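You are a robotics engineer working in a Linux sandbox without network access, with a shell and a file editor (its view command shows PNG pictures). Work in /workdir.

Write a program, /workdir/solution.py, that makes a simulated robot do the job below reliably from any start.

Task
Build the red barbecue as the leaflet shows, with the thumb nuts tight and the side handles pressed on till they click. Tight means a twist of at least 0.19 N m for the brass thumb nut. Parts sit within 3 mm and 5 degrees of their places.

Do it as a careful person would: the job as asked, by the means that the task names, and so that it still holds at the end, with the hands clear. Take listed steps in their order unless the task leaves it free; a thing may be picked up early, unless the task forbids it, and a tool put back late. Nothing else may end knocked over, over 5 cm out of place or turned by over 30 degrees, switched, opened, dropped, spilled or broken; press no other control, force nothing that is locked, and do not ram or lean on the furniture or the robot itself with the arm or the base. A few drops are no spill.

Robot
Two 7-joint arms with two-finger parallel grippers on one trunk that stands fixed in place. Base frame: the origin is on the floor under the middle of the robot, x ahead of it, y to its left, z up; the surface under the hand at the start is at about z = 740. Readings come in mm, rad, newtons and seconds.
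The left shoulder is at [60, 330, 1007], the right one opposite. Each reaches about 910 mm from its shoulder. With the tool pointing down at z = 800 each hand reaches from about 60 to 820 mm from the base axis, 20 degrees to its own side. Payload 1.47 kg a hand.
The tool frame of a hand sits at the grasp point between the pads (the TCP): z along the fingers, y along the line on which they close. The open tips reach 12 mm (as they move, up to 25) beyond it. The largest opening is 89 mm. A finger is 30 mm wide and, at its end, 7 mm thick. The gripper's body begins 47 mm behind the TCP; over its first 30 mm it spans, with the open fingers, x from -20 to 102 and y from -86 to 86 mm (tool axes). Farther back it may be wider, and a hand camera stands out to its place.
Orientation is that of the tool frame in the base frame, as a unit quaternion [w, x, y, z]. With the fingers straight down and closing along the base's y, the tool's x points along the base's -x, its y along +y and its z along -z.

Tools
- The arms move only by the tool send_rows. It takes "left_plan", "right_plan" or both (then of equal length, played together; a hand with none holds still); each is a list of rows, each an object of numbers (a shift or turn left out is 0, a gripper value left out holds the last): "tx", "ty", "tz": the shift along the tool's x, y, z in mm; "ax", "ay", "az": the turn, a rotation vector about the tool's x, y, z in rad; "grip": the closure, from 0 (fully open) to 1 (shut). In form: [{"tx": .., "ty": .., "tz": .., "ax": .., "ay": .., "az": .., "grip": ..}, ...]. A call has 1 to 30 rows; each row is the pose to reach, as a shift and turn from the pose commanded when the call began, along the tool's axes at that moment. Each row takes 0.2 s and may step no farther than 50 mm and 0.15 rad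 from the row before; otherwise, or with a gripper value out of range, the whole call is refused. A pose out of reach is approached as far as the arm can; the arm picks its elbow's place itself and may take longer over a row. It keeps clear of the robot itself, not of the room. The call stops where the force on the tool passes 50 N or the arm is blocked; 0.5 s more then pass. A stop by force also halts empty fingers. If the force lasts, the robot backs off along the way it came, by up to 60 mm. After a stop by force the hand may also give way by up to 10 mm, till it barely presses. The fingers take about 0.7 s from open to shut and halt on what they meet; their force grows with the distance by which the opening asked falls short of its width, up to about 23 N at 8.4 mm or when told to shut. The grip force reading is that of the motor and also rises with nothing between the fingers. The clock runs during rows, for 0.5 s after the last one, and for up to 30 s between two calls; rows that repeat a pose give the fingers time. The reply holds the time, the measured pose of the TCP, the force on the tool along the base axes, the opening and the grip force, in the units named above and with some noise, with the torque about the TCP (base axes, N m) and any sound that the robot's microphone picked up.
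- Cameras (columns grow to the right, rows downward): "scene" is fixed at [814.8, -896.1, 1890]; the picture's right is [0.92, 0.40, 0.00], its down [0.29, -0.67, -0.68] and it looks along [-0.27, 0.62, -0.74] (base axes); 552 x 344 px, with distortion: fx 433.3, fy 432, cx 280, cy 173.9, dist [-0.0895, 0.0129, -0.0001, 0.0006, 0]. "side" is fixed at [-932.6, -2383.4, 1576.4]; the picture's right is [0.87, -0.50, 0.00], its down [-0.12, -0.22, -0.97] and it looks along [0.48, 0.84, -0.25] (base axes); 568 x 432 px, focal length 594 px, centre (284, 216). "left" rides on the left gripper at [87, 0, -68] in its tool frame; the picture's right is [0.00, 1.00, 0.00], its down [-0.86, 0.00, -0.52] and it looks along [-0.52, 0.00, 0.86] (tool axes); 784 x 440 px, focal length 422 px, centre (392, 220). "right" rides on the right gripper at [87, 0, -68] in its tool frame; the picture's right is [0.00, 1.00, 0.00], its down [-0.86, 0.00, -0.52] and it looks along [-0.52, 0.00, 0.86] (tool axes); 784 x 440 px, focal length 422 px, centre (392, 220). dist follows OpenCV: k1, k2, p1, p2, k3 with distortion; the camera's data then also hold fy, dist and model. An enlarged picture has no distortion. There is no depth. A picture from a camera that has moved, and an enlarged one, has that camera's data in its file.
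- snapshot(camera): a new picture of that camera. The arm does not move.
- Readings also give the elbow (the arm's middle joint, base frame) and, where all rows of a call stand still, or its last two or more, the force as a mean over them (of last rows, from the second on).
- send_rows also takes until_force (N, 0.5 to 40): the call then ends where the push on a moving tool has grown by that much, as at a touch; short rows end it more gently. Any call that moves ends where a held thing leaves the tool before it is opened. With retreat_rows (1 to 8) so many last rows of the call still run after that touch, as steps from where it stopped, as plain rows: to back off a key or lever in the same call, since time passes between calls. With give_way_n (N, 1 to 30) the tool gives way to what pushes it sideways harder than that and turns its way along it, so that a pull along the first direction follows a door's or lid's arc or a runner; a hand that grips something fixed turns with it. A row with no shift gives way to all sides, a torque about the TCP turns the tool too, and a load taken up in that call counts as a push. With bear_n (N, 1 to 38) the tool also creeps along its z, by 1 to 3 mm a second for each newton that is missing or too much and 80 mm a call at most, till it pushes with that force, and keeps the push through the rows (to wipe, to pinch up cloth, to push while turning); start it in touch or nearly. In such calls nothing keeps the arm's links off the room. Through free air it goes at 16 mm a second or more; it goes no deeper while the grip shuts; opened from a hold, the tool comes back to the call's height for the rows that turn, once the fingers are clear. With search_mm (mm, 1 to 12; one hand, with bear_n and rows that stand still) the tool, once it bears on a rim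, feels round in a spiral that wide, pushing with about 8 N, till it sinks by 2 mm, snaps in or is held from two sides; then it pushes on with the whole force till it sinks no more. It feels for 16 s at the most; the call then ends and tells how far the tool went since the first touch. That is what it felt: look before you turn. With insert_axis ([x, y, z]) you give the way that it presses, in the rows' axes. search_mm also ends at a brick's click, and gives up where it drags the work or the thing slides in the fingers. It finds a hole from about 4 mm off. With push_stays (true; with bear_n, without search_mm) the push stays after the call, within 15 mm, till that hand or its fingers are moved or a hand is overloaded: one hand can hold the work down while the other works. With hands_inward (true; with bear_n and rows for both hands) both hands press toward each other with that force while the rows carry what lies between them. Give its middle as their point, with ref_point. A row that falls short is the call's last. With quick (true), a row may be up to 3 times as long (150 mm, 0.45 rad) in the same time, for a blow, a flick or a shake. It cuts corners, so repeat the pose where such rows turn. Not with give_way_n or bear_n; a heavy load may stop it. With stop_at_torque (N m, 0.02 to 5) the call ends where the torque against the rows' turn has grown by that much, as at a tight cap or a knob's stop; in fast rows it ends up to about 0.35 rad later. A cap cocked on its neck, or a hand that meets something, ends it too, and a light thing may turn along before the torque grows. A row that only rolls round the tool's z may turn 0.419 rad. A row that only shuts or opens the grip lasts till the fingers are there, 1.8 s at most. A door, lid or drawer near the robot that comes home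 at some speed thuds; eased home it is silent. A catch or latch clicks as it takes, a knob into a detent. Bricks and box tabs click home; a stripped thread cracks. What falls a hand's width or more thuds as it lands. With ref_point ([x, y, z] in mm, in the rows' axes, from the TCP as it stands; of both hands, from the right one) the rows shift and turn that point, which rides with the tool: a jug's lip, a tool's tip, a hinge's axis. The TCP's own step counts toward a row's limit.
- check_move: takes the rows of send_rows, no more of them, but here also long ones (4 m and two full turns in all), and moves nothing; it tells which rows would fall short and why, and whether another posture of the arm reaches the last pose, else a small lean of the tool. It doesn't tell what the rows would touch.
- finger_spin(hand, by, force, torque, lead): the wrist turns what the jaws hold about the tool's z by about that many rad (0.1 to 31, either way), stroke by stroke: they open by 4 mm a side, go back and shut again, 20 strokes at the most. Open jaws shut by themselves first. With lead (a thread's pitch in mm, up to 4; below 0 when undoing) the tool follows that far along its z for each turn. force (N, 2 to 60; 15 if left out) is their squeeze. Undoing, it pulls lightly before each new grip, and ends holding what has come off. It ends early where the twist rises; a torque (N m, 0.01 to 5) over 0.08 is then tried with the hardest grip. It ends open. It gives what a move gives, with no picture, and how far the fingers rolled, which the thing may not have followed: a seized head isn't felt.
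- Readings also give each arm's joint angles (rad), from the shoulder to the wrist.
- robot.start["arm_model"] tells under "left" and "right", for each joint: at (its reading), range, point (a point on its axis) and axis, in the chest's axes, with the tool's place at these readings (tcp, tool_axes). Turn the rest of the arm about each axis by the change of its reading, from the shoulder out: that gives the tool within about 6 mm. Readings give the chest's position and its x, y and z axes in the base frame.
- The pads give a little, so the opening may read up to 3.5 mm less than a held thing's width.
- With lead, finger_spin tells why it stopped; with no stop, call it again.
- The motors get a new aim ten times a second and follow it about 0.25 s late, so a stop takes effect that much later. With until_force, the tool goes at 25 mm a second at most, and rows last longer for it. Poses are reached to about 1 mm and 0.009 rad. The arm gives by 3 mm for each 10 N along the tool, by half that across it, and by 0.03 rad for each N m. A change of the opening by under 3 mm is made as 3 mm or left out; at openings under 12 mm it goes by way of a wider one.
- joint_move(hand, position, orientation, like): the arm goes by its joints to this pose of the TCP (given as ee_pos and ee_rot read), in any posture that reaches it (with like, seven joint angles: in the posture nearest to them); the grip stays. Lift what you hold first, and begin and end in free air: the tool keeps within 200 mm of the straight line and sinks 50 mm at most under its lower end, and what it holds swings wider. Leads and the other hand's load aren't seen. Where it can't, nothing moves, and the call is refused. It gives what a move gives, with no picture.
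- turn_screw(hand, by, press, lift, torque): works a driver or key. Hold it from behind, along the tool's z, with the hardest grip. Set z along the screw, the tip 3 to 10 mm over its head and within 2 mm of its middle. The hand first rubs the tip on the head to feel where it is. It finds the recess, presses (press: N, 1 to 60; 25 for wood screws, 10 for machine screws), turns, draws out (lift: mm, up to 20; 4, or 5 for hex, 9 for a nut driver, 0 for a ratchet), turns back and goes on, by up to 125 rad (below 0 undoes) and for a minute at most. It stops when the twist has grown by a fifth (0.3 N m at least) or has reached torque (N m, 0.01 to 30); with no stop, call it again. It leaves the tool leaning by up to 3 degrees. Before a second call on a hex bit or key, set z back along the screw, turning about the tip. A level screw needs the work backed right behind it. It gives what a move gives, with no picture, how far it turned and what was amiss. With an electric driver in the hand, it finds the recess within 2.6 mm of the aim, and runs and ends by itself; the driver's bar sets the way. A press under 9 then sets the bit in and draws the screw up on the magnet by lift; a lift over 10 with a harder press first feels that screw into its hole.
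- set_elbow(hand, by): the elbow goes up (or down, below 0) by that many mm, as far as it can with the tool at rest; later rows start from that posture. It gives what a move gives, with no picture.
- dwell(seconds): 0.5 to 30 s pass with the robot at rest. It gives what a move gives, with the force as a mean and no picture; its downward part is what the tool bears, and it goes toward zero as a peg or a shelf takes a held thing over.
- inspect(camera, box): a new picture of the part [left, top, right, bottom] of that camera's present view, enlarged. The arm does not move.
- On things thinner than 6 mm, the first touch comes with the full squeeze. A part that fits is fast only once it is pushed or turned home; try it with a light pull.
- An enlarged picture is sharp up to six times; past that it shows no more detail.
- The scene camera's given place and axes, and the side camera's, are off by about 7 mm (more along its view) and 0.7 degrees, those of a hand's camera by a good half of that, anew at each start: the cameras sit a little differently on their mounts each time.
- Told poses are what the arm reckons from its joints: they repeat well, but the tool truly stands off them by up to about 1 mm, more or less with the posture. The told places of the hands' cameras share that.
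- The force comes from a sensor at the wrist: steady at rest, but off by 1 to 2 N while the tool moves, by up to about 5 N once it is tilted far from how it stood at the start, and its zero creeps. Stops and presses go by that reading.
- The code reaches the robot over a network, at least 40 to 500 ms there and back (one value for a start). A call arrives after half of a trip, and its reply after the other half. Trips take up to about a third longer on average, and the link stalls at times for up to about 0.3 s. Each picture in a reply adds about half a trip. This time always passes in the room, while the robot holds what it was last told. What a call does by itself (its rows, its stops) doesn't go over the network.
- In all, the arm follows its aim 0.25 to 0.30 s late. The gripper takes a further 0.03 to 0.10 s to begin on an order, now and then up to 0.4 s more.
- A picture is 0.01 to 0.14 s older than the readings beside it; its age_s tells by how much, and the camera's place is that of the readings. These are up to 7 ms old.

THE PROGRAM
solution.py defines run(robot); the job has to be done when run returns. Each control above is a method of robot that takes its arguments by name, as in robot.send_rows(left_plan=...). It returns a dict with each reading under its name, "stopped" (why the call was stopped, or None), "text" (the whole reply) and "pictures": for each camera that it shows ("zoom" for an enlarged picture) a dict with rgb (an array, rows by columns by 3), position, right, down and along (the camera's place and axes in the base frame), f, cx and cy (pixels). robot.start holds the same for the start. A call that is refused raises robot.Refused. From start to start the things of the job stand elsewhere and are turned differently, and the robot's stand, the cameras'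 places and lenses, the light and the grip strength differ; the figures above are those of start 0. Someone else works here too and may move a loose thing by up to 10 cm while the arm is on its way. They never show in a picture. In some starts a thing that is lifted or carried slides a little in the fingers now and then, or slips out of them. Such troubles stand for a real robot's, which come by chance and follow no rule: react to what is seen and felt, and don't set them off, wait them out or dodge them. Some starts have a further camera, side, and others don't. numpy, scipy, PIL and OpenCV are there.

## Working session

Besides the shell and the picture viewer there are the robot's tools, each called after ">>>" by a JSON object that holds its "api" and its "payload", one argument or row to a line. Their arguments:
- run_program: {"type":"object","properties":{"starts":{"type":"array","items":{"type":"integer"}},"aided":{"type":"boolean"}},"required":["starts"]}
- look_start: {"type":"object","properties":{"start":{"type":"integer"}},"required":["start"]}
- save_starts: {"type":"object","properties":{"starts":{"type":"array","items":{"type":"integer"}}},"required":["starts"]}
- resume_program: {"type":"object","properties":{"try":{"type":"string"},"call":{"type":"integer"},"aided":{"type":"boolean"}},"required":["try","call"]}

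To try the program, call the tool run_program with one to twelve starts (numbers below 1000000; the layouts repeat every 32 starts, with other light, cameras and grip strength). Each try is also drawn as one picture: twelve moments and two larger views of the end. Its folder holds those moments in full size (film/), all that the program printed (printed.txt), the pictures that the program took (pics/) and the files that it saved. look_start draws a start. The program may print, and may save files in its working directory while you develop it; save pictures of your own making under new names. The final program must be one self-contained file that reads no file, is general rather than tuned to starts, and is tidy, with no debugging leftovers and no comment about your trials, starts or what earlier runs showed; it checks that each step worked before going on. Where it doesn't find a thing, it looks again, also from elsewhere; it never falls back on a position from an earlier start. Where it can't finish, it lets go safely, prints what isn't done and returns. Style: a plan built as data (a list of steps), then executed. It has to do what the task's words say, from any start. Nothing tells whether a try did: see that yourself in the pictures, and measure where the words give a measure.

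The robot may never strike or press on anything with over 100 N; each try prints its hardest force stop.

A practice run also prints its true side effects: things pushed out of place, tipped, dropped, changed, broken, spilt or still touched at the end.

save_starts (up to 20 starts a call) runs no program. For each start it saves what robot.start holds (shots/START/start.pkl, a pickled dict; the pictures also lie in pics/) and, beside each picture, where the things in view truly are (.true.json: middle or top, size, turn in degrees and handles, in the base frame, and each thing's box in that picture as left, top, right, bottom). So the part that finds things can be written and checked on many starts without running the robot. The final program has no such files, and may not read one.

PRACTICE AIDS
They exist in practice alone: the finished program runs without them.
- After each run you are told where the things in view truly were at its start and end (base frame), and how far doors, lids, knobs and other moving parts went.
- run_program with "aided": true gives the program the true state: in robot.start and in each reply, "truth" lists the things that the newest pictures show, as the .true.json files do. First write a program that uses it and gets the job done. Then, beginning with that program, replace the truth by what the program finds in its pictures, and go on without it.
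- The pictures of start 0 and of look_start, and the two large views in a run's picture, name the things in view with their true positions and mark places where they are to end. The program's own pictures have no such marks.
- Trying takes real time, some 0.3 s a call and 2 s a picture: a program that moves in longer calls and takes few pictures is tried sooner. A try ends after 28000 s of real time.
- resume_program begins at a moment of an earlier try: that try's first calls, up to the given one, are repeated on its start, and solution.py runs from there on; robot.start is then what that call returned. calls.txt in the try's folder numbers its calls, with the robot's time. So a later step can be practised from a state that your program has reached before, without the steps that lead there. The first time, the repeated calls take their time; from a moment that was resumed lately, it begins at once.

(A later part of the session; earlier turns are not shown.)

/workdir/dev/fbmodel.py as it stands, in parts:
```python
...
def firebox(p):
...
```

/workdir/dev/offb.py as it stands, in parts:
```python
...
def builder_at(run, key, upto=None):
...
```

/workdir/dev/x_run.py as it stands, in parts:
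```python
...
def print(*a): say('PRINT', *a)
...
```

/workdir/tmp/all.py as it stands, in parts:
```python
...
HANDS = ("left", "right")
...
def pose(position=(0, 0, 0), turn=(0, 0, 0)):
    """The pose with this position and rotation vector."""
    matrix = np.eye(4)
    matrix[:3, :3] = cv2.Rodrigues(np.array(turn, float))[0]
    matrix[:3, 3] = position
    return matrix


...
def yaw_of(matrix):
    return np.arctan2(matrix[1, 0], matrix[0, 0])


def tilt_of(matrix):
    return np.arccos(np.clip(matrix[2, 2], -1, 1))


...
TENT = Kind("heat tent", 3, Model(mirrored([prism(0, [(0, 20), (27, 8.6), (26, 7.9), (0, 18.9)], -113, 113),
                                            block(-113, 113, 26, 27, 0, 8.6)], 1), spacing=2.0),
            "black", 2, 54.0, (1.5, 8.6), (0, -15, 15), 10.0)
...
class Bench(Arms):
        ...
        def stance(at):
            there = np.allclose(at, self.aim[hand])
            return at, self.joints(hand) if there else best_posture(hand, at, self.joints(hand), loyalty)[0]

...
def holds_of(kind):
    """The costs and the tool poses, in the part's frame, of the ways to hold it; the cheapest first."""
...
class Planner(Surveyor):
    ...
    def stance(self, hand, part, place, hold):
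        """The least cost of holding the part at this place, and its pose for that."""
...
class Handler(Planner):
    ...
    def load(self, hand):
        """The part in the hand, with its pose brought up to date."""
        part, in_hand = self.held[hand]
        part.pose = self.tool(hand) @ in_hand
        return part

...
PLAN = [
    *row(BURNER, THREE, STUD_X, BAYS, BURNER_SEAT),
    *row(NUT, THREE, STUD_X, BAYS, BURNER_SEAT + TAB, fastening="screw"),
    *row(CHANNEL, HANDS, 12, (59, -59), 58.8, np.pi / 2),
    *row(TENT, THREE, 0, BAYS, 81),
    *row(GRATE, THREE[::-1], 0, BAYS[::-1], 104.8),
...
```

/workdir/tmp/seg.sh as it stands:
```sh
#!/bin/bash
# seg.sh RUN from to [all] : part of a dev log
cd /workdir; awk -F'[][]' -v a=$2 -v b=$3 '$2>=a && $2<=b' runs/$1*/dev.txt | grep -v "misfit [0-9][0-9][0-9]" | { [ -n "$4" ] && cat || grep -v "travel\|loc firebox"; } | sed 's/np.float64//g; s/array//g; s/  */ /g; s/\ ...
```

```bash
cd /workdir; tmp/seg.sh 038_start257 415 500 | head -60; echo; tmp/seg.sh 038_start264 400 480 | head -40; echo; tmp/seg.sh 038_start267 40 100 | head -30
```

```text
[415] loc flame channel [414, 415] 0.67/0.66 moved [0.6 0.5 0.3 0. 0.7 -1.8]
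[415] misfit 0.9 [0.6 0.5 0.3 0. 0.7 -1.8]
[415] misfit 0.9 [0.6 0.5 0.3 0. 0.7 -1.8]
[415] === STEP 8 left heat tent t 1338 cpu 99 real 1531
[415] WAY right cost 1.17 lean 0.10 from [588. -492. 740.] tilt 0.00 to [599. 105. 821.] direct
[421] loc heat tent [421] 0.75/0.74 moved [0.4 0.2 0.9 -0.4 0.2 -0.5]
[425] took F [-1.2 0.1 -0.9] w 53.9
[429] loc heat tent [428, 429] 0.78/0.69 moved [-0.6 0.9 0.3 -0.1 2.1 4.9]
[434] loc heat tent [433, 434] 0.80/0.78 moved [-0. -0.6 -0.6 -0.7 -3.4 -3.4]
[434] misfit 1.0 [0.2 0.7 0.7 -1.1 -0.7 -0.5]
[438] loc heat tent [437, 438] 0.77/0.75 moved [0.8 0.4 0.6 -1.9 0. 5.7]
[438] misfit 1.4 [0.8 0.4 0.6 -1.9 0. 5.7]
[438] misfit 1.4 [0.8 0.4 0.6 -1.9 0. 5.7]
[438] === STEP 9 middle heat tent t 1377 cpu 102 real 1575
[438] WAY right cost 1.40 lean 0.70 from [844. -482. 740.] tilt 0.00 to [604. -13. 821.] direct
[444] loc heat tent [444] 0.80/0.79 moved [0.2 0.1 0.1 -3.2 -1.5 -0.8]
[448] took F [-0.4 -0.3 -0.7] w 53.9
[453] loc heat tent [452, 453] 0.83/0.74 moved [1.3 0.8 -1.1 -4.5 0.4 -1.8]
[458] loc heat tent [457, 458] 0.78/0.56 moved [-0.4 -0.1 -0. 0.2 -1. 1.1]
[458] misfit 0.8 [-0.1 0.3 0.7 -1.3 0.2 -0.8]
[462] loc heat tent [461, 462] 0.75/0.67 moved [-0.1 0.1 0.6 -2.9 0.8 -0.8]
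[462] misfit 0.7 [-0.1 0.1 0.6 -2.9 0.8 -0.8]
[462] misfit 0.7 [-0.1 0.1 0.6 -2.9 0.8 -0.8]
[462] === STEP 10 right heat tent t 1420 cpu 106 real 1631
[462] === TROUBLE no hand can take a heat tent to its place t 1420 cpu 107 real 1633
[462] PRINT Trying again, because no hand can take a heat tent to its place.
[475] review lost []
[481] any way up 0.81/0.80 tilt 0.01
[481] CONFIRM heat tent True [477, 479, 481] from [680. -478. 750.] to [680. -478. 750.] tilt 0.00 cpu 5
[481] missing []
[481] LOOKED AGAIN heat tent missing [] cpu 115
[481] === STEP 10 right heat tent t 1459 cpu 115 real 1680
[481] WAY right cost 0.03 lean 0.00 from [680. -478. 740.] tilt 0.00 to [611. -131. 821.] direct
[486] loc heat tent [486] 0.79/0.78 moved [0.4 0.1 0.6 -1. -0.5 -0. ]
[490] took F [-1.1 -0.1 -0.9] w 53.9
[495] loc heat tent [494, 495] 0.79/0.78 moved [-0.5 0.1 -0.6 -5. 2. 2.1]
[500] loc heat tent [499, 500] 0.79/0.76 moved [-0.4 0.5 -0.2 -1.7 -3.5 -0.8]
[500] misfit 1.0 [0.5 0.2 0.7 -2.5 1.4 2.6]

[400] loc heat tent [399, 400] 0.84/0.75 moved [-1.1 0.6 -0.8 -1.4 0.2 2.6]
[405] loc heat tent [404, 405] 0.88/0.73 moved [0.2 0.2 0. -0.5 0.4 0.9]
[405] misfit 0.7 [0.3 0.3 0.5 0.2 -0.1 0.8]
[409] loc heat tent [408, 409] 0.87/0.74 moved [0.4 0.4 0.5 -0.4 -0.2 0.1]
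[409] misfit 0.7 [0.4 0.4 0.5 -0.4 -0.2 0.1]
[409] misfit 0.7 [0.4 0.4 0.5 -0.4 -0.2 0.1]
[409] === STEP 9 middle heat tent t 1280 cpu 76 real 1399
[409] WAY right cost 0.04 lean 0.00 from [577. -434. 740.] tilt 0.00 to [581. -29. 821.] direct
[415] loc heat tent [415] 0.82/0.81 moved [0.1 -0.4 0.8 0.2 -0.5 0.5]
[419] took F [0.1 -0.3 -0.3] w 54.0
[424] loc heat tent [423, 424] 0.83/0.73 moved [-1.4 1.2 -0.5 -2.4 4.2 5. ]
[429] loc heat tent [428, 429] 0.86/0.73 moved [0.6 0.3 0.1 -0.3 -2.4 -0.4]
[429] misfit 1.0 [0.7 -0.2 0.6 1.3 0.8 -2.8]
[433] loc heat tent [432, 433] 0.87/0.74 moved [0.7 -0.3 0.4 -0.8 -0.7 -2.7]
[433] misfit 1.0 [0.7 -0.3 0.4 -0.8 -0.7 -2.7]
[433] misfit 1.0 [0.7 -0.3 0.4 -0.8 -0.7 -2.7]
[433] === STEP 10 right heat tent t 1318 cpu 79 real 1438
[433] WAY right cost 1.15 lean 0.70 from [835. -496. 740.] tilt 0.00 to [568. -146. 821.] direct
[439] loc heat tent [439] 0.91/0.90 moved [0.5 0.2 0.4 -1. -0. 0.7]
[442] === TROUBLE the fingers didn't close on the heat tent t 1337 cpu 79 real 1451
[442] PRINT Trying again, because the fingers didn't close on the heat tent.
[455] review lost []
[461] any way up 0.75/0.76 tilt 0.00
[461] CONFIRM heat tent True [457, 459, 461] from [749. -483. 750.] to [749. -483. 750.] tilt 0.00 cpu 5
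[461] missing []
[461] LOOKED AGAIN heat tent missing [] cpu 87
[461] === STEP 10 right heat tent t 1373 cpu 87 real 1501
[461] WAY right cost 0.15 lean 0.10 from [749. -483. 740.] tilt 0.00 to [569. -146. 821.] direct
[466] loc heat tent [466] 0.93/0.93 moved [0.6 0. 0.7 2. 2.3 0.2]
[470] took F [0.3 -0.5 -0.3] w 54.0
[475] loc heat tent [474, 475] 0.87/0.75 moved [0.2 0.9 0.4 -2.3 4.1 -2.2]
[480] loc heat tent [479, 480] 0.81/0.74 moved [0.4 0. -0. 0.8 -1.6 0.6]
[480] misfit 1.0 [0.8 0.2 0.5 -4.1 -0.5 -2.6]

[48] missing []
[48] === STEP 0 left burner t 92 cpu 37 real 228
[48] WAY left cost 0.99 lean 0.00 from [442. -227. 740.] tilt 0.00 to [606. 176. 796.] direct
[56] loc burner [56] 0.68/0.68 moved [0.4 -0.9 1. 0.6 0.4 3.1]
[58] === TROUBLE the fingers met something on their way round the burner t 137 cpu 40 real 268
[58] PRINT Trying again, because the fingers met something on their way round the burner.
[74] review lost []
[82] any way up 0.66/0.58 tilt 0.02
[82] CONFIRM burner True [77, 80, 82] from [282. -205. 749.] to [283. -206. 749.] tilt 0.00 cpu 11
[82] missing []
[82] LOOKED AGAIN burner missing [] cpu 56
[82] === STEP 0 left burner t 185 cpu 56 real 330
[82] WAY right cost 1.45 lean 0.00 from [453. -276. 740.] tilt 0.00 to [606. 175. 796.] direct
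[87] loc burner [87] 0.67/0.67 moved [0.3 -1. 1.5 0.2 0. 1.6]
[91] took F [-0.1 -0.1 -1. ] w 18.8
[95] loc burner [94, 95] 0.72/0.68 moved [0.1 -0.9 0.1 -5.2 2.5 0.8]
[100] loc burner [99, 100] 0.74/0.73 moved [-0.1 0.1 0.2 -0.5 -0.3 2.9]
[100] misfit 0.5 [0.2 -0.4 -0. 0.3 2. -4. ]
```

```bash
cd /workdir; cat dev/hooks.py; cat tmp/tr.py
```

```text
# ---- development hooks (never part of the final program) ----
import pickle, time, os, json, traceback
np.set_printoptions(suppress=True, linewidth=200, precision=2)
_LOG = open('dev.txt', 'w'); _T0 = time.time(); _N = [0]; _VIEWS = []; _FITS = []; _QUIET = [True]; _LIVE = collections.deque(maxlen=4); _TRACE = []
import builtins
def say(*a): builtins.print(f'[{_N[0]}]', *a, file=_LOG, flush=True)
def tw(M): return twist_of(M) * [1, 1, 1, 1e3, 1e3, 1e3]
_call = Arms.call
def _logged_call(self, control, **k):
    try: r = _call(self, control, **k)
    except Trouble as e: say('REFUSED', e); raise
    _N[0] += 1
    _TRACE.append((_N[0], control, {a: b for a, b in k.items() if not a.endswith('_plan')}, {a: b for a, b in r.items() if a != 'pictures'}))
    extra = ' / '.join(l for l in r['text'].split('\n') if not l.startswith(('left_', 'right_', 'chest', 'time', 'left joints', 'right joints', 'stopped in row')))[:400]
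    stop = str(r.get('stopped')).split('; the commanded')[0]
    if (r.get('stopped') and 'changed by as much' not in stop) or control not in ('send_rows', 'snapshot', 'inspect', 'joint_move') or 'bear_n' in k or any(w in r['text'] for w in ('reach', 'sound', 'heard', 'click', 'thud')):
        say(control, 'stopped:', stop, '|', extra, *[('T', r[h + '_ft_torque'], self.force(h), self.opening(h)) for h in HANDS if 'stop_at_torque' in k and h + '_plan' in k], *[(h, self.force(h).round(1), self.tool(h)[2, 3]) for h in HANDS if 'bear_n' in k and h + '_plan' in k])
    return r
Arms.call = _logged_call
_snap = Bench.snap
def _logged_snap(self, hand, zoom_on=None):
    v = _snap(self, hand, zoom_on); v.n = _N[0]; v.zoom = zoom_on is not None; _LIVE.append(v)
    _VIEWS.append(dict(n=v.n, hand=hand, zoom=v.zoom, opening=self.opening(hand), tool=self.tool(hand), other=(self.tool(OTHER[hand]), self.opening(OTHER[hand])), told=v.told, focal=v.focal, centre=v.centre)); return v
Bench.snap = _logged_snap
_travel = Bench.travel
def _logged_travel(self, hand, goal):
    _travel(self, hand, goal)
    _QUIET[0] or say('travel', hand, goal[:3, 3].round(), 'err', np.round(apart(goal, self.tool(hand)), 3), 'q', self.joints(hand).round(1))
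Bench.travel = _logged_travel
def part_list(b): return [(p.kind.name, p.pose, PLAN.index(p.step) if p.step else None) for p in b.parts]
def save_state(b, **more):
    pickle.dump(dict(views=_VIEWS, fits=_FITS, confirms=_CONF, trace=_TRACE, mounts=b.mounts, firebox=b.firebox and b.firebox.pose, table=b.table and b.table.pose, leaflet=b.leaflet and b.leaflet.pose, board=b.board and b.board.pose, parts=part_list(b), **more), open('state.pkl', 'wb'))
def start_number(): return int(os.getcwd().split('start')[-1])
KBN = {k.name: k for k in KINDS}
def restore(b, S):
    b.mounts = S['mounts']; b.firebox = Thing(FIREBOX, S['firebox']); b.table = Thing(TABLE, S['table']); b.leaflet = Thing(LEAFLET, S['leaflet']); b.board = S['board'] is not None and Thing(BOARD, S['board']) or None
    b.parts = [Part(KBN[n].model, T, KBN[n], None if m is None else PLAN[m], f or m is not None) for (n, T, m), f in zip(S['parts'], S.get('fastened', [False] * 99))]; b.aim = S['aim']
    b.held = {h: (b.parts[i], T) for h, (i, T) in S.get('held', {}).items()}; b.source = S.get('source'); b.misses = [m for m in S.get('misses', []) if isinstance(m, tuple)]
    for p in b.parts: p.rough = p.kind is NUT and not p.step and not b.in_firebox(p)
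    if S.get('part'):
        i, n, T = S['part']; b.part = b.parts[i] if i is not None else Part(KBN[n].model, T, KBN[n])
_CK = {}
def checkpoint(b, note):
    _CK[_N[0]] = dict(n=_N[0], note=note, time=b.state['time'], aim=dict(b.aim), mounts=b.mounts, firebox=b.firebox.pose, table=b.table.pose, leaflet=b.leaflet.pose, board=b.board and b.board.pose, parts=part_list(b),
                      held={h: (b.parts.index(p), T) for h, (p, T) in b.held.items()}, fastened=[p.fastened for p in b.parts], source=b.source, misses=list(b.misses),
                      part=b.part and (b.parts.index(b.part) if b.part in b.parts else None, b.part.kind.name, b.part.pose))
    pickle.dump(_CK, open('ck.pkl', 'wb')); say('===', note, 't %.0f cpu %.0f real %.0f' % (b.state['time'], time.process_time(), time.time() - _T0)); save_state(b)
def resumed(b):
    """the checkpoint named in tmp/resume.txt (run folder, key), if this is a resumed try"""
    if b.state['time'] < 1: return None
    run, k = open('/workdir/tmp/resume.txt').read().split(); S = pickle.load(open(f'/workdir/runs/{run}/ck.pkl', 'rb'))[int(k)]
    restore(b, S); _N[0] = S['n']; say('resumed', run, k, S['time'], b.state['time']); return S
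def wrap_method(cls, name, after):
    old = getattr(cls, name)
    def new(self, *a, **k):
        r = old(self, *a, **k); after(self, r, *a, **k); return r
    setattr(cls, name, new)
def F(b, hand): return 'F', b.force(hand).round(1), 'w', b.opening(hand)
def name_of(thing): return getattr(getattr(thing, 'kind', None), 'name', 'firebox' if thing.model is FIREBOX or len(thing.model.solids) >= len(FIREBOX.solids) else '-')
_locate = locate
def locate(thing, views, blockers, spread, bounds, frame):
    r = _locate(thing, views, blockers, spread, bounds, frame)
    say('   loc', name_of(thing), [v.n for v in views], '%.2f/%.2f' % (r.match, r.weakest), 'moved', tw(inverse(frame) @ r.pose @ inverse(thing.pose) @ frame).round(1))
    _FITS.append(dict(ns=[v.n for v in views], cams=[v.camera for v in views], kind=[k.name for k in KINDS if k.model is thing.model], before=[v.before and v.before.n for v in views], start=thing.pose, pose=r.pose, frame=frame, doubt=(spread, bounds),
                      blockers=[(name_of(t), t.pose) for t in blockers if name_of(t) != '-']))
    return r
_fit_nut = fit_nut
def fit_nut(*a):
    r = _fit_nut(*a); say('   fit_nut %.2f/%.2f' % (r.match, r.weakest), r.pose[:3, 3].round(1), 'tilt %.2f' % tilt_of(r.pose)); return r
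_misfit = misfit
def misfit(part, seat, standoff=0.0):
    r = _misfit(part, seat, standoff); say('   misfit %.1f' % r, tw(inverse(nearest_alike(part, seat)) @ part.pose).round(1)); return r
def way_text(b, r):
    if r.first: return f'PASS {r.first.hand}->{r.hand} cost {r.cost:.2f} from {r.first.start[:3, 3].round()} meet {r.first.end[:3, 3].round()} to {r.end[:3, 3].round()}'
    direct = r.end[2, 3] > TABLE_Z + 30
    return f"{r.hand} cost {r.cost:.2f} lean {np.arcsin((r.start @ r.hold)[2, 0]):.2f} from {r.start[:3, 3].round()} tilt {tilt_of(r.start):.2f} to {r.end[:3, 3].round()} " + ('DRAG' if r.dragged else 'direct' if direct else 'HALT')
wrap_method(Planner, 'next_way', lambda b, r, *a: say('WAY', way_text(b, r)))
_confirm = Surveyor.confirm; _CONF = []
def confirm(b, part):
    n0, start, t0 = _N[0], part.pose, time.process_time(); known = [(p.kind.name, p.pose) for p in b.parts if p is not part]
    r = _confirm(b, part)
    views = [v for v in _LIVE if v.n > n0]
    _CONF.append(dict(kind=part.kind.name, start=start, pose=part.pose, ok=r, ns=[v.n for v in views], cams=[v.camera for v in views], known=known, firebox=b.firebox.pose))
    say('CONFIRM', part.kind.name, r, [v.n for v in views], 'from', Thing(part.model, start).middle().round(), 'to', part.middle().round(), 'tilt %.2f' % tilt_of(part.pose), 'cpu %.0f' % (time.process_time() - t0)); return r
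Surveyor.confirm = confirm
_faw = fit_any_way_up
def fit_any_way_up(*a):
    r = _faw(*a); say('   any way up %.2f/%.2f' % (r.match, r.weakest), 'tilt %.2f' % tilt_of(r.pose)); return r
wrap_method(Surveyor, 'look_again', lambda b, r, part: say('LOOKED AGAIN', part.kind.name, 'missing', [(k.name, b.missing(k)) for k in KINDS if b.missing(k)], 'cpu %.0f' % time.process_time()))
wrap_method(Handler, 'take', lambda b, r, way: say('took', *F(b, way.hand)))
wrap_method(Fastener, 'screw', lambda b, r, hand, *a: say('screwed', *F(b, hand), 't', b.state['time']))
wrap_method(Fastener, 'start_thread', lambda b, r, hand, *a: say('thread', r, *F(b, hand), b.tool(hand)[2, 3]))
wrap_method(Surveyor, 'find_parts', lambda b, r, *a: say('missing', [(k.name, b.missing(k)) for k in KINDS if b.missing(k)]))
_review = Surveyor.review
def review(b, views):
    before = list(b.parts); _review(b, views); say('review lost', [(p.kind.name, p.middle().round()) for p in before if p not in b.parts])
Surveyor.review = review
import sys, pickle, glob, numpy as np
run = glob.glob('/workdir/runs/%s*' % sys.argv[1])[0]
S = pickle.load(open(run + '/state.pkl', 'rb')); hand = sys.argv[2]
want = [n for a in sys.argv[3:] for n in (range(int(a.split('-')[0]), int(a.split('-')[-1]) + 1))]
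for n, c, k, r in S['trace']:
    if n in want:
        print(n, c, {a: b for a, b in k.items() if a not in ('position', 'orientation', 'like', 'box', 'insert_axis')}, 't', r.get('time'), r.get(hand + '_ee_pos'), 'F', r.get(hand + '_contact_force'), 'w', r.get(hand + '_gripper_width'), 'g', r.get(hand + '_grasp_force'), (r.get('stopped') or '')[:70], r.get('heard', ''))
```

```bash
cd /workdir; cat > tmp/q1.py <<'EOF'
exec(open('/workdir/dev/offb.py').read())
for key in (462, 481):
    b = builder_at('038_start257', key)
    for p in b.parts:
        if not p.step: print(key, p.kind.name, p.pose[:3,3].round(1), 'yaw %.2f tilt %.2f' % (yaw_of(p.pose), tilt_of(p.pose)))
    print(len(pickle.load(open('runs/038_start257/ck.pkl','rb'))[key]['misses']))
CK = pickle.load(open('runs/038_start257/ck.pkl','rb'))
print([(k, v['note']) for k, v in CK.items()])
b = builder_at('038_start257', 462)
t = [p for p in b.parts if p.kind is TENT and not p.step][0]
goal = b.firebox.pose @ PLAN[10].seat
for c, h in holds_of(TENT)[:3]:
    for hand in HANDS:
        print(c, hand, b.stance(hand, t, t.pose, h)[0], b.stance(hand, t, goal, h)[0])
EOF
python3 tmp/q1.py
```

```text
462 grate [424.  466.2 740. ] yaw 0.01 tilt 0.00
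462 grate [386.  307.8 740. ] yaw 3.08 tilt 0.00
462 grate [635.2 362.4 740. ] yaw 1.49 tilt 0.00
462 heat tent [ 679.6 -477.7  734.8] yaw 1.51 tilt 0.00
462 warming rack [301.1 -42.2 740. ] yaw 1.57 tilt 0.00
462 side handle [735.  492.6 740. ] yaw 1.49 tilt 0.00
462 side handle [869.6 385.2 740. ] yaw 2.29 tilt 0.00
462 grease cup [ 753.3 -314.7  740. ] yaw 0.00 tilt 0.00
462 rack post [ 493.3 -522.3  744. ] yaw 0.04 tilt 0.00
462 rack post [ 496.6 -575.3  740. ] yaw 0.04 tilt 0.00
0
481 grate [424.  466.2 740. ] yaw 0.01 tilt 0.00
481 grate [386.  307.8 740. ] yaw 3.08 tilt 0.00
481 grate [635.2 362.4 740. ] yaw 1.49 tilt 0.00
481 warming rack [301.5 -41.7 740. ] yaw 1.57 tilt 0.00
481 side handle [735.  492.6 740. ] yaw 1.49 tilt 0.00
481 side handle [869.6 385.2 740. ] yaw 2.29 tilt 0.00
481 grease cup [ 753.5 -314.7  740. ] yaw 0.01 tilt 0.00
481 rack post [ 492.8 -523.4  745. ] yaw 0.05 tilt 0.00
481 rack post [ 494.7 -573.6  740. ] yaw 0.04 tilt 0.00
481 heat tent [ 680.3 -477.7  740. ] yaw 1.51 tilt 0.00
0
[(43, 'STEP 0 left burner'), (65, 'STEP 1 middle burner'), (88, 'STEP 2 right burner'), (111, 'STEP 3 left thumb nut'), (138, 'STEP 3 left thumb nut'), (209, 'STEP 4 middle thumb nut'), (215, "TROUBLE the thumb nut isn't where it should be"), (230, 'STEP 4 middle thumb nut'), (298, 'STEP 5 right thumb nut'), (365, 'STEP 6 left flame channel'), (388, 'STEP 7 right flame channel'), (415, 'STEP 8 left heat tent'), (438, 'STEP 9 middle heat tent'), (462, 'TROUBLE no hand can take a heat tent to its place'), (481, 'STEP 10 right heat tent'), (504, 'STEP 11 right grate'), (526, 'STEP 12 middle grate'), (550, 'STEP 13 left grate'), (574, 'STEP 14 left side handle'), (600, 'STEP 15 right side handle'), (608, 'STEP 15 right side handle'), (635, 'STEP 16 grease cup'), (659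, 'STEP 17 left rack post'), (685, 'STEP 18 right rack post'), (700, 'TROUBLE the right hand was stopped: out of reach'), (729, 'STEP 18 right rack post'), (753, 'STEP 19 warming rack'), (783, 'END')]
0.0 left inf inf
0.0 right inf 0.008366134357107353
0.12 left inf inf
0.12 right inf 0.00813254861232857
0.12 left inf inf
0.12 right inf 0.008880084852617928
```

```bash
cd /workdir; grep -h "torque" runs/038_start265/dev.txt | cut -c1-330 | head -30; cat runs/038_start265/printed.txt | head -20; ls runs/038_start265
```

```text
[193] send_rows stopped: stopped in row 7 (left hand): the torque grew by the amount asked |  ('T', [-0.07, -0.09, 0.02], array([-0.6,  0.5,  0.6]), 28.8)
[196] send_rows stopped: stopped in row 3 (left hand): the torque grew by the amount asked |  ('T', [0.09, -0.11, -0.11], array([-0.1,  0.8,  0.5]), 24.3)
[263] send_rows stopped: stopped in row 7 (left hand): the torque grew by the amount asked |  ('T', [-0.01, -0.03, 0.03], array([-0.2,  0. ,  0.5]), 28.8)
[266] send_rows stopped: stopped in row 3 (left hand): the torque grew by the amount asked |  ('T', [0.06, -0.04, -0.1], array([-0.7,  1.3,  0.5]), 24.0)
[330] send_rows stopped: stopped in row 16 (right hand): the torque grew by the amount asked |  ('T', [-0.01, 0.04, -0.2], array([ 0.4, -0.3,  0.1]), 24.0)
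[333] send_rows stopped: stopped in row 7 (right hand): the torque grew by the amount asked |  ('T', [0.05, 0.03, -0.16], array([-0.4, -0.1,  0.6]), 24.0)
calls.txt
ck.pkl
dev.txt
film
film.png
pics
printed.txt
solution.py
state.pkl
```

```bash
cd /workdir; tmp/seg.sh 038_start257 685 755 all | head -60; python3 tmp/tr.py 038_start257 right 688-706 | cut -c1-250
```

```text
[685] loc firebox [684] 0.51/0.51 moved [-0.4 -0.1 0. 0. -0. 0.3]
[685] loc firebox [685] 0.65/0.59 moved [-0. -1.7 0. -0. -0. -5.4]
[685] loc rack post [684, 685] 0.68/0.68 moved [0.8 -0.2 0.2 0.9 -1.2 -0.1]
[685] misfit 0.8 [0.8 -0.1 0.2 0.9 -1.2 0. ]
[685] misfit 0.8 [0.8 -0.1 0.2 0.9 -1.2 0. ]
[685] === STEP 18 right rack post t 1852 cpu 164 real 2144
[685] WAY right cost 0.15 lean 0.10 from [495. -574. 740.] tilt 0.00 to [727. -199. 815.] direct
[687] travel left [593. 32. 1178.] err [1.6 0. ] q [0.3 0.2 0.1 1.4 0.3 1.2 2.4]
[690] travel right [494. -573. 921.] err [0.64 0.01] q [-0.4 0.1 -0.1 2.1 0. 0.9 -0. ]
[691] loc rack post [691] 0.69/0.65 moved [-2.3 2.1 -0.2 0.2 0.7 2.8]
[695] took F [-0.9 1.1 -0.4] w 12.1
[697] travel right [726. -199. 967.] err [0.81 0. ] q [0.2 0.7 0.1 1.1 -0.1 1.3 0.2]
[699] loc firebox [698] 0.55/0.46 moved [0.4 -0.1 -0. -0. 0. -1.1]
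[699] loc firebox [699] 0.68/0.57 moved [0.2 -1.1 -0. 0. -0. -2.8]
[699] loc rack post [698, 699] 0.55/0.45 moved [-9.3 -2.8 -10.6 6. 173.7 0.3]
[700] send_rows stopped: None | right hand out of reach, approached as far as the arm can: row 2 (row 2: the arm is stretched; short by 4.0 mm and 0.052 rad)
[700] === TROUBLE the right hand was stopped: out of reach t 1881 cpu 166 real 2167
[700] PRINT Trying again, because the right hand was stopped: out of reach.
[701] send_rows stopped: None | right hand out of reach, approached as far as the arm can: row 4 (row 4: the arm is stretched; short by 6.0 mm and 0.0 rad)
[703] travel right [501. -579. 853.] err [0.46 0. ] q [-0.9 0.3 0.4 2. -0.2 0.9 0.1]
[708] travel left [603. 142. 1095.] err [0.32 0. ] q [0.1 0.3 0.2 1.3 0.2 1.5 1.8]
[709] loc firebox [709] 0.69/0.64 moved [-0.1 -0.8 0. -0. -0. -1.9]
[710] travel right [589. -444. 1054.] err [0.64 0. ] q [0.1 0.2 -0.2 1.6 -0.4 1.3 1.6]
[712] travel right [589. -356. 1024.] err [0.4 0. ] q [0.6 0.3 -0.5 1.7 -0.6 1.4 1.9]
[714] travel right [466. -349. 1024.] err [0.86 0. ] q [-0.3 -0.7 0.4 2.7 -0.2 0.5 0.7]
[716] travel right [627. -381. 1057.] err [0.4 0.01] q [-0.1 0.2 0. 1.5 -0. 1.3 -0.1]
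[717] review lost []
[718] travel right [493. -657. 983.] err [0.79 0. ] q [-0.9 0.6 0.2 1.2 0.3 1.7 0.8]
[720] travel right [610. -455. 983.] err [0.57 0. ] q [-0. 0.8 -0.1 0.9 -0.2 1.9 -0.7]
[722] travel right [426. -405. 983.] err [0.37 0.01] q [-0.3 -0.6 0.3 2.6 -0.4 0.8 -1.9]
[723] any way up 0.39/0.38 tilt 1.50
[723] CONFIRM rack post False [719, 721, 723] from [493. -522. 806.] to [493. -522. 806.] tilt 0.00 cpu 4
[724] travel right [560. -455. 979.] err [0.39 0. ] q [0.3 0.3 -0.4 1.6 -0.4 1.4 -1. ]
[726] travel right [493. -707. 979.] err [0.6 0. ] q [-1. 0.8 0.2 0.9 0.2 1.8 0.8]
[728] travel right [376. -639. 979.] err [0.28 0. ] q [-0.9 -0.1 -0.1 2.2 0.6 1.1 1.3]
[729] any way up 0.65/0.69 tilt 1.72
[729] CONFIRM rack post True [725, 727, 729] from [493. -572. 802.] to [564. -547. 754.] tilt 1.72 cpu 4
[729] missing []
[729] LOOKED AGAIN rack post missing [] cpu 178
[729] === STEP 18 right rack post t 1934 cpu 178 real 2224
[729] WAY right cost 2.12 lean -0.42 from [509. -521. 763.] tilt 1.72 to [727. -200. 815.] direct
[730] travel left [572. -111. 1060.] err [0.83 0. ] q [1.5 0.3 -0.9 2. -0.1 -0. 0.4]
[733] travel right [588. -553. 829.] err [0.89 0. ] q [-0.4 0.9 0.1 1.1 -0.1 1.6 0.1]
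[734] loc rack post [734] 0.62/0.64 moved [0.1 0.4 0.3 0.8 1.7 2.4]
[738] took F [-0.4 0.9 -0.4] w 12.1
[741] travel right [722. -220. 957.] err [0.54 0. ] q [-1. 1.3 1.4 1.5 0.1 0.8 -1.6]
[743] loc firebox [742] 0.54/0.33 moved [-0.6 -0.1 -0. -0. -0. 2.6]
[743] loc firebox [743] 0.67/0.65 moved [-0.5 0.4 -0. 0. -0. 3.1]
[743] loc rack post [742, 743] 0.69/0.68 moved [0.7 0.4 -0.3 0.1 -4.4 4.8]
[749] loc firebox [748] 0.50/0.32 moved [-1. 0.3 -0. -0. 0. 0.7]
[749] loc firebox [749] 0.68/0.63 moved [-0. 0.4 -0. 0. -0. 1.3]
[749] loc rack post [748, 749] 0.64/0.64 moved [-0.3 -0.7 -0.3 -0.3 -8.8 -1.7]
[749] misfit 1.1 [-0.5 -1. 0.5 -2. 2.1 0. ]
[753] loc firebox [752] 0.54/0.42 moved [1.3 0.3 -0. -0. -0. -2.8]
[753] loc firebox [753] 0.68/0.65 moved [1.1 0.2 -0. 0. 0. 0. ]
[753] loc rack post [752, 753] 0.62/0.61 moved [0.6 -0. 0.5 -0. 0.3 -0.1]
[753] misfit 0.7 [0.6 -0. 0.5 -0. 0.3 0. ]
[753] misfit 0.7 [0.6 -0. 0.5 -0. 0.3 0. ]
[753] === STEP 19 warming rack t 1982 cpu 181 real 2287
[753] WAY left cost 1.09 lean -0.70 from [302. -42. 740.] tilt 0.00 to [716. -8. 923.] direct
688 inspect {'camera': 'left'} t None None F None w None g None  
689 send_rows {} t 1861.1 [330.4, -380.6, 1080.5] F [-0.7, 1.1, 0.2] w 21.6 g 0.1  
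690 joint_move {'hand': 'right'} t 1863.0 [494.8, -573.7, 921.0] F [-0.6, 1.0, 0.2] w 21.6 g 0.0  
691 snapshot {'camera': 'right'} t None None F None w None g None  
692 send_rows {} t 1864.6 [492.2, -570.7, 899.9] F [-1.0, 1.0, 0.2] w 21.6 g 0.0  
693 send_rows {'until_force': 6} t 1869.0 [492.4, -571.2, 833.7] F [-0.8, 0.9, 0.0] w 21.6 g 0.2  
694 send_rows {} t 1870.4 [492.4, -571.2, 833.9] F [-0.8, 1.2, 0.5] w 12.1 g 23.8  
695 send_rows {'until_force': 10} t 1873.0 [492.3, -571.6, 870.2] F [-0.9, 1.1, -0.4] w 12.1 g 24.1  
696 joint_move {'hand': 'right'} t 1875.8 [702.2, -216.9, 967.6] F [-0.8, 0.9, 0.0] w 12.1 g 23.8  
697 send_rows {} t 1877.0 [726.1, -199.0, 966.7] F [-0.7, 1.0, -0.3] w 12.1 g 23.6  
698 snapshot {'camera': 'right'} t None None F None w None g None  
699 inspect {'camera': 'left'} t None None F None w None g None  
700 send_rows {} t 1880.9 [734.0, -200.0, 965.7] F [-0.8, 1.0, -0.1] w 12.1 g 23.8  
701 send_rows {'until_force': 10} t 1882.8 [731.5, -200.6, 978.5] F [-1.3, 1.2, -0.5] w 12.1 g 24.4  
702 joint_move {'hand': 'right'} t 1886.3 [448.0, -471.4, 852.9] F [-0.6, 0.9, -0.1] w 12.1 g 24.1  
703 send_rows {} t 1888.1 [500.9, -579.2, 852.5] F [-0.6, 0.8, -0.3] w 12.1 g 23.7  
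704 send_rows {'until_force': 4} t 1890.0 [501.1, -579.1, 843.4] F [-0.6, 0.8, 0.2] w 12.1 g 23.5 stopped in row 6 (right hand): the force on the tool changed by as muc 
705 send_rows {} t 1891.2 [500.4, -579.4, 843.5] F [-0.8, 0.9, 0.2] w 17.6 g 0.0  
706 send_rows {} t 1894.2 [500.9, -578.5, 940.8] F [-0.9, 1.0, 0.1] w 17.6 g 0.0  
```

```bash
cd /workdir; tmp/seg.sh 038_start260 470 700 | grep -v "any way\|missing\|review\|PRINT" | head -70
```

```text
[471] loc heat tent [471] 0.86/0.86 moved [0.1 -0.5 1.6 0.3 0. 0.3]
[475] took F [-0.3 0.3 -1.5] w 54.0
[480] loc heat tent [479, 480] 0.85/0.81 moved [-1. 0.1 -0.1 1.3 -2.7 -1.6]
[485] loc heat tent [484, 485] 0.88/0.77 moved [0. 0.1 0.3 0.9 -0.1 -0.5]
[485] misfit 0.7 [0. -0. 0.6 -1.9 1. -1. ]
[489] loc heat tent [488, 489] 0.87/0.81 moved [0.1 0.1 0.5 -1.1 0.1 -0.3]
[489] misfit 0.6 [0.1 0.1 0.5 -1.1 0.1 -0.3]
[489] misfit 0.6 [0.1 0.1 0.5 -1.1 0.1 -0.3]
[489] === STEP 10 right heat tent t 1364 cpu 114 real 1472
[489] WAY right cost 1.03 lean 0.50 from [862. -361. 740.] tilt 0.00 to [757. -361. 740.] DRAG
[494] loc heat tent [494] 0.87/0.86 moved [0.4 -0.1 0.7 -0.3 1.6 3.1]
[498] === STEP 10 right heat tent t 1386 cpu 116 real 1489
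[498] WAY right cost 0.07 lean 0.00 from [757. -361. 741.] tilt 0.00 to [569. -45. 821.] direct
[503] loc heat tent [503] 0.06/0.04 moved [0.3 1.2 0.1 0.1 0. 14.3]
[503] === TROUBLE the heat tent isn't where it should be t 1392 cpu 116 real 1495
[524] CONFIRM heat tent True [520, 522, 524] from [848. -362. 750.] to [848. -362. 750.] tilt 0.00 cpu 5
[524] === STEP 10 right heat tent t 1426 cpu 124 real 1542
[524] WAY right cost 0.95 lean -0.50 from [848. -362. 740.] tilt 0.00 to [758. -362. 740.] DRAG
[527] loc heat tent [527] 0.90/0.89 moved [0.1 0.3 0. -0.3 -4.1 0.8]
[531] === STEP 10 right heat tent t 1450 cpu 126 real 1564
[531] WAY right cost 0.07 lean -0.00 from [758. -362. 740.] tilt 0.00 to [568. -44. 821.] direct
[536] loc heat tent [536] 0.06/0.04 moved [0.2 -0.1 0.3 -0.3 -0.2 3.9]
[536] === TROUBLE the heat tent isn't where it should be t 1456 cpu 127 real 1572
[557] CONFIRM heat tent True [553, 555, 557] from [847. -362. 750.] to [846. -361. 750.] tilt 0.00 cpu 5
[557] === STEP 10 right heat tent t 1491 cpu 135 real 1616
[557] WAY right cost 1.45 lean 0.50 from [846. -361. 740.] tilt 0.00 to [759. -338. 740.] DRAG
[560] loc heat tent [560] 0.86/0.85 moved [0.7 -0.6 0.2 1.3 1.7 2.4]
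[564] === STEP 10 right heat tent t 1513 cpu 138 real 1637
[564] WAY right cost 0.49 lean -0.00 from [760. -338. 740.] tilt 0.00 to [568. -44. 821.] direct
[569] loc heat tent [569] 0.09/0.08 moved [0.2 -0.2 -0.1 0.3 -0.2 -10.8]
[569] === TROUBLE the heat tent isn't where it should be t 1520 cpu 138 real 1645
[590] CONFIRM heat tent True [586, 588, 590] from [848. -362. 750.] to [847. -361. 750.] tilt 0.00 cpu 5
[590] === STEP 10 right heat tent t 1554 cpu 147 real 1693
[590] WAY right cost 1.54 lean -0.50 from [847. -361. 740.] tilt 0.00 to [760. -384. 740.] DRAG
[593] loc heat tent [593] 0.90/0.89 moved [-0.5 0.6 -0.5 0.5 -3.5 -2. ]
[597] === STEP 10 right heat tent t 1577 cpu 151 real 1717
[597] WAY right cost 0.50 lean 0.00 from [760. -384. 740.] tilt 0.00 to [568. -44. 821.] direct
[602] loc heat tent [602] 0.07/0.07 moved [0.8 -5.2 0.8 -0.9 -0.9 -7.9]
[602] === TROUBLE the heat tent isn't where it should be t 1586 cpu 152 real 1726
[623] CONFIRM heat tent True [619, 621, 623] from [845. -362. 750.] to [845. -362. 750.] tilt 0.00 cpu 5
[623] === STEP 10 right heat tent t 1620 cpu 160 real 1771
[623] WAY right cost 1.65 lean 0.50 from [845. -362. 740.] tilt 0.00 to [739. -468. 740.] DRAG
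[626] loc heat tent [626] 0.83/0.82 moved [0. -0.5 1.4 -1.4 0.6 0.4]
[630] === STEP 10 right heat tent t 1649 cpu 166 real 1802
[630] WAY right cost 0.04 lean 0.00 from [739. -468. 741.] tilt 0.00 to [568. -44. 821.] direct
[635] loc heat tent [635] 0.30/0.11 moved [-9.9 4. -0.1 -0.6 -0.3 -3.8]
[635] === TROUBLE the heat tent isn't where it should be t 1654 cpu 166 real 1809
[654] CONFIRM heat tent True [650, 652, 654] from [780. -427. 750.] to [781. -427. 750.] tilt 0.00 cpu 5
[654] === STEP 10 right heat tent t 1684 cpu 174 real 1848
[654] WAY right cost 1.34 lean 0.80 from [781. -427. 740.] tilt 0.00 to [569. -44. 821.] direct
[659] loc heat tent [659] 0.90/0.90 moved [-0.7 0.7 1. -0.2 1.8 -1. ]
[663] took F [-0.3 0.4 -2. ] w 54.0
[668] loc heat tent [667, 668] 0.84/0.78 moved [0. 0.8 0.8 -2.6 -2.4 0.2]
[673] loc heat tent [672, 673] 0.85/0.84 moved [0.3 -0.6 -0.1 1.4 -3.6 -1.3]
[673] misfit 0.8 [0.4 -0.1 0.4 -1.4 0.5 3.1]
[677] loc heat tent [676, 677] 0.85/0.80 moved [0.2 -0. 0.4 -1.1 0.3 3. ]
[677] misfit 0.6 [0.1 -0. 0.4 -1.1 0.3 3. ]
[677] misfit 0.6 [0.1 -0. 0.4 -1.1 0.3 3. ]
[677] === STEP 11 right grate t 1720 cpu 177 real 1890
[677] WAY left cost 0.13 lean 0.00 from [428. 378. 740.] tilt 0.00 to [569. -44. 845.] direct
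[683] loc grate [683] 0.81/0.81 moved [1. -0.4 0.8 -0.7 2. -0.4]
[687] took F [0.1 -0.8 -8.9] w 59.1
[691] loc grate [690, 691] 0.57/0.58 moved [-0.1 0. 0.9 -1.4 2.4 0.6]
[696] loc grate [695, 696] 0.65/0.63 moved [0.4 -0.2 0.1 -0.9 -2.3 -3.7]
[696] misfit 0.9 [0.5 -0.2 -0.7 -2.4 0.1 -0.3]
[700] loc grate [699, 700] 0.70/0.62 moved [0.4 -0.3 -0.3 -0.7 0.1 -0.6]
[700] misfit 0.7 [0.4 -0.3 -0.3 -0.7 0.1 -0.6]
[700] misfit 0.7 [0.4 -0.3 -0.3 -0.7 0.1 -0.6]
[700] === STEP 12 middle grate t 1754 cpu 180 real 1926
[700] WAY left cost 0.04 lean 0.00 from [396. 531. 740.] tilt 0.00 to [569. 74. 845.] direct
```

```bash
cd /workdir; cat tmp/show2.py; python3 tmp/show2.py 038_start257:698 038_start257:699 038_start257:698p 038_start257:699p
```

```text
exec(open('/workdir/dev/lib.py').read())
# show2.py RUN:n ... : views with the last part fit that used them and the firebox of that fit
K={k.name:k for k in KINDS}; ims=[]; R={}
for a in sys.argv[1:]:
    run,n=a.split(':'); plain=n.endswith('p'); n=int(n.rstrip('p'))
    if run not in R: R[run]=load_run(run)
    S,W=R[run]; v=W[n]; im=v.rgb.copy()
    if not plain:
        t,views,bl,f=replay(S,W,n); t=t.at(f['pose']); fb=[b for b in bl if b.model is FIREBOX]
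        im=draw(v,fb,bl+[t],im=im,col=(0,160,255)); im=draw(v,[t],bl,im=im)
    im=cv2.resize(im,(784,440)); cv2.putText(im,str(n),(5,20),0,.7,(255,255,0),2); ims.append(im)
while len(ims)%2: ims.append(ims[0]*0)
cv2.imwrite('/workdir/tmp/a.png',np.vstack([np.hstack(ims[i:i+2]) for i in range(0,len(ims),2)])[:,:,::-1])
```

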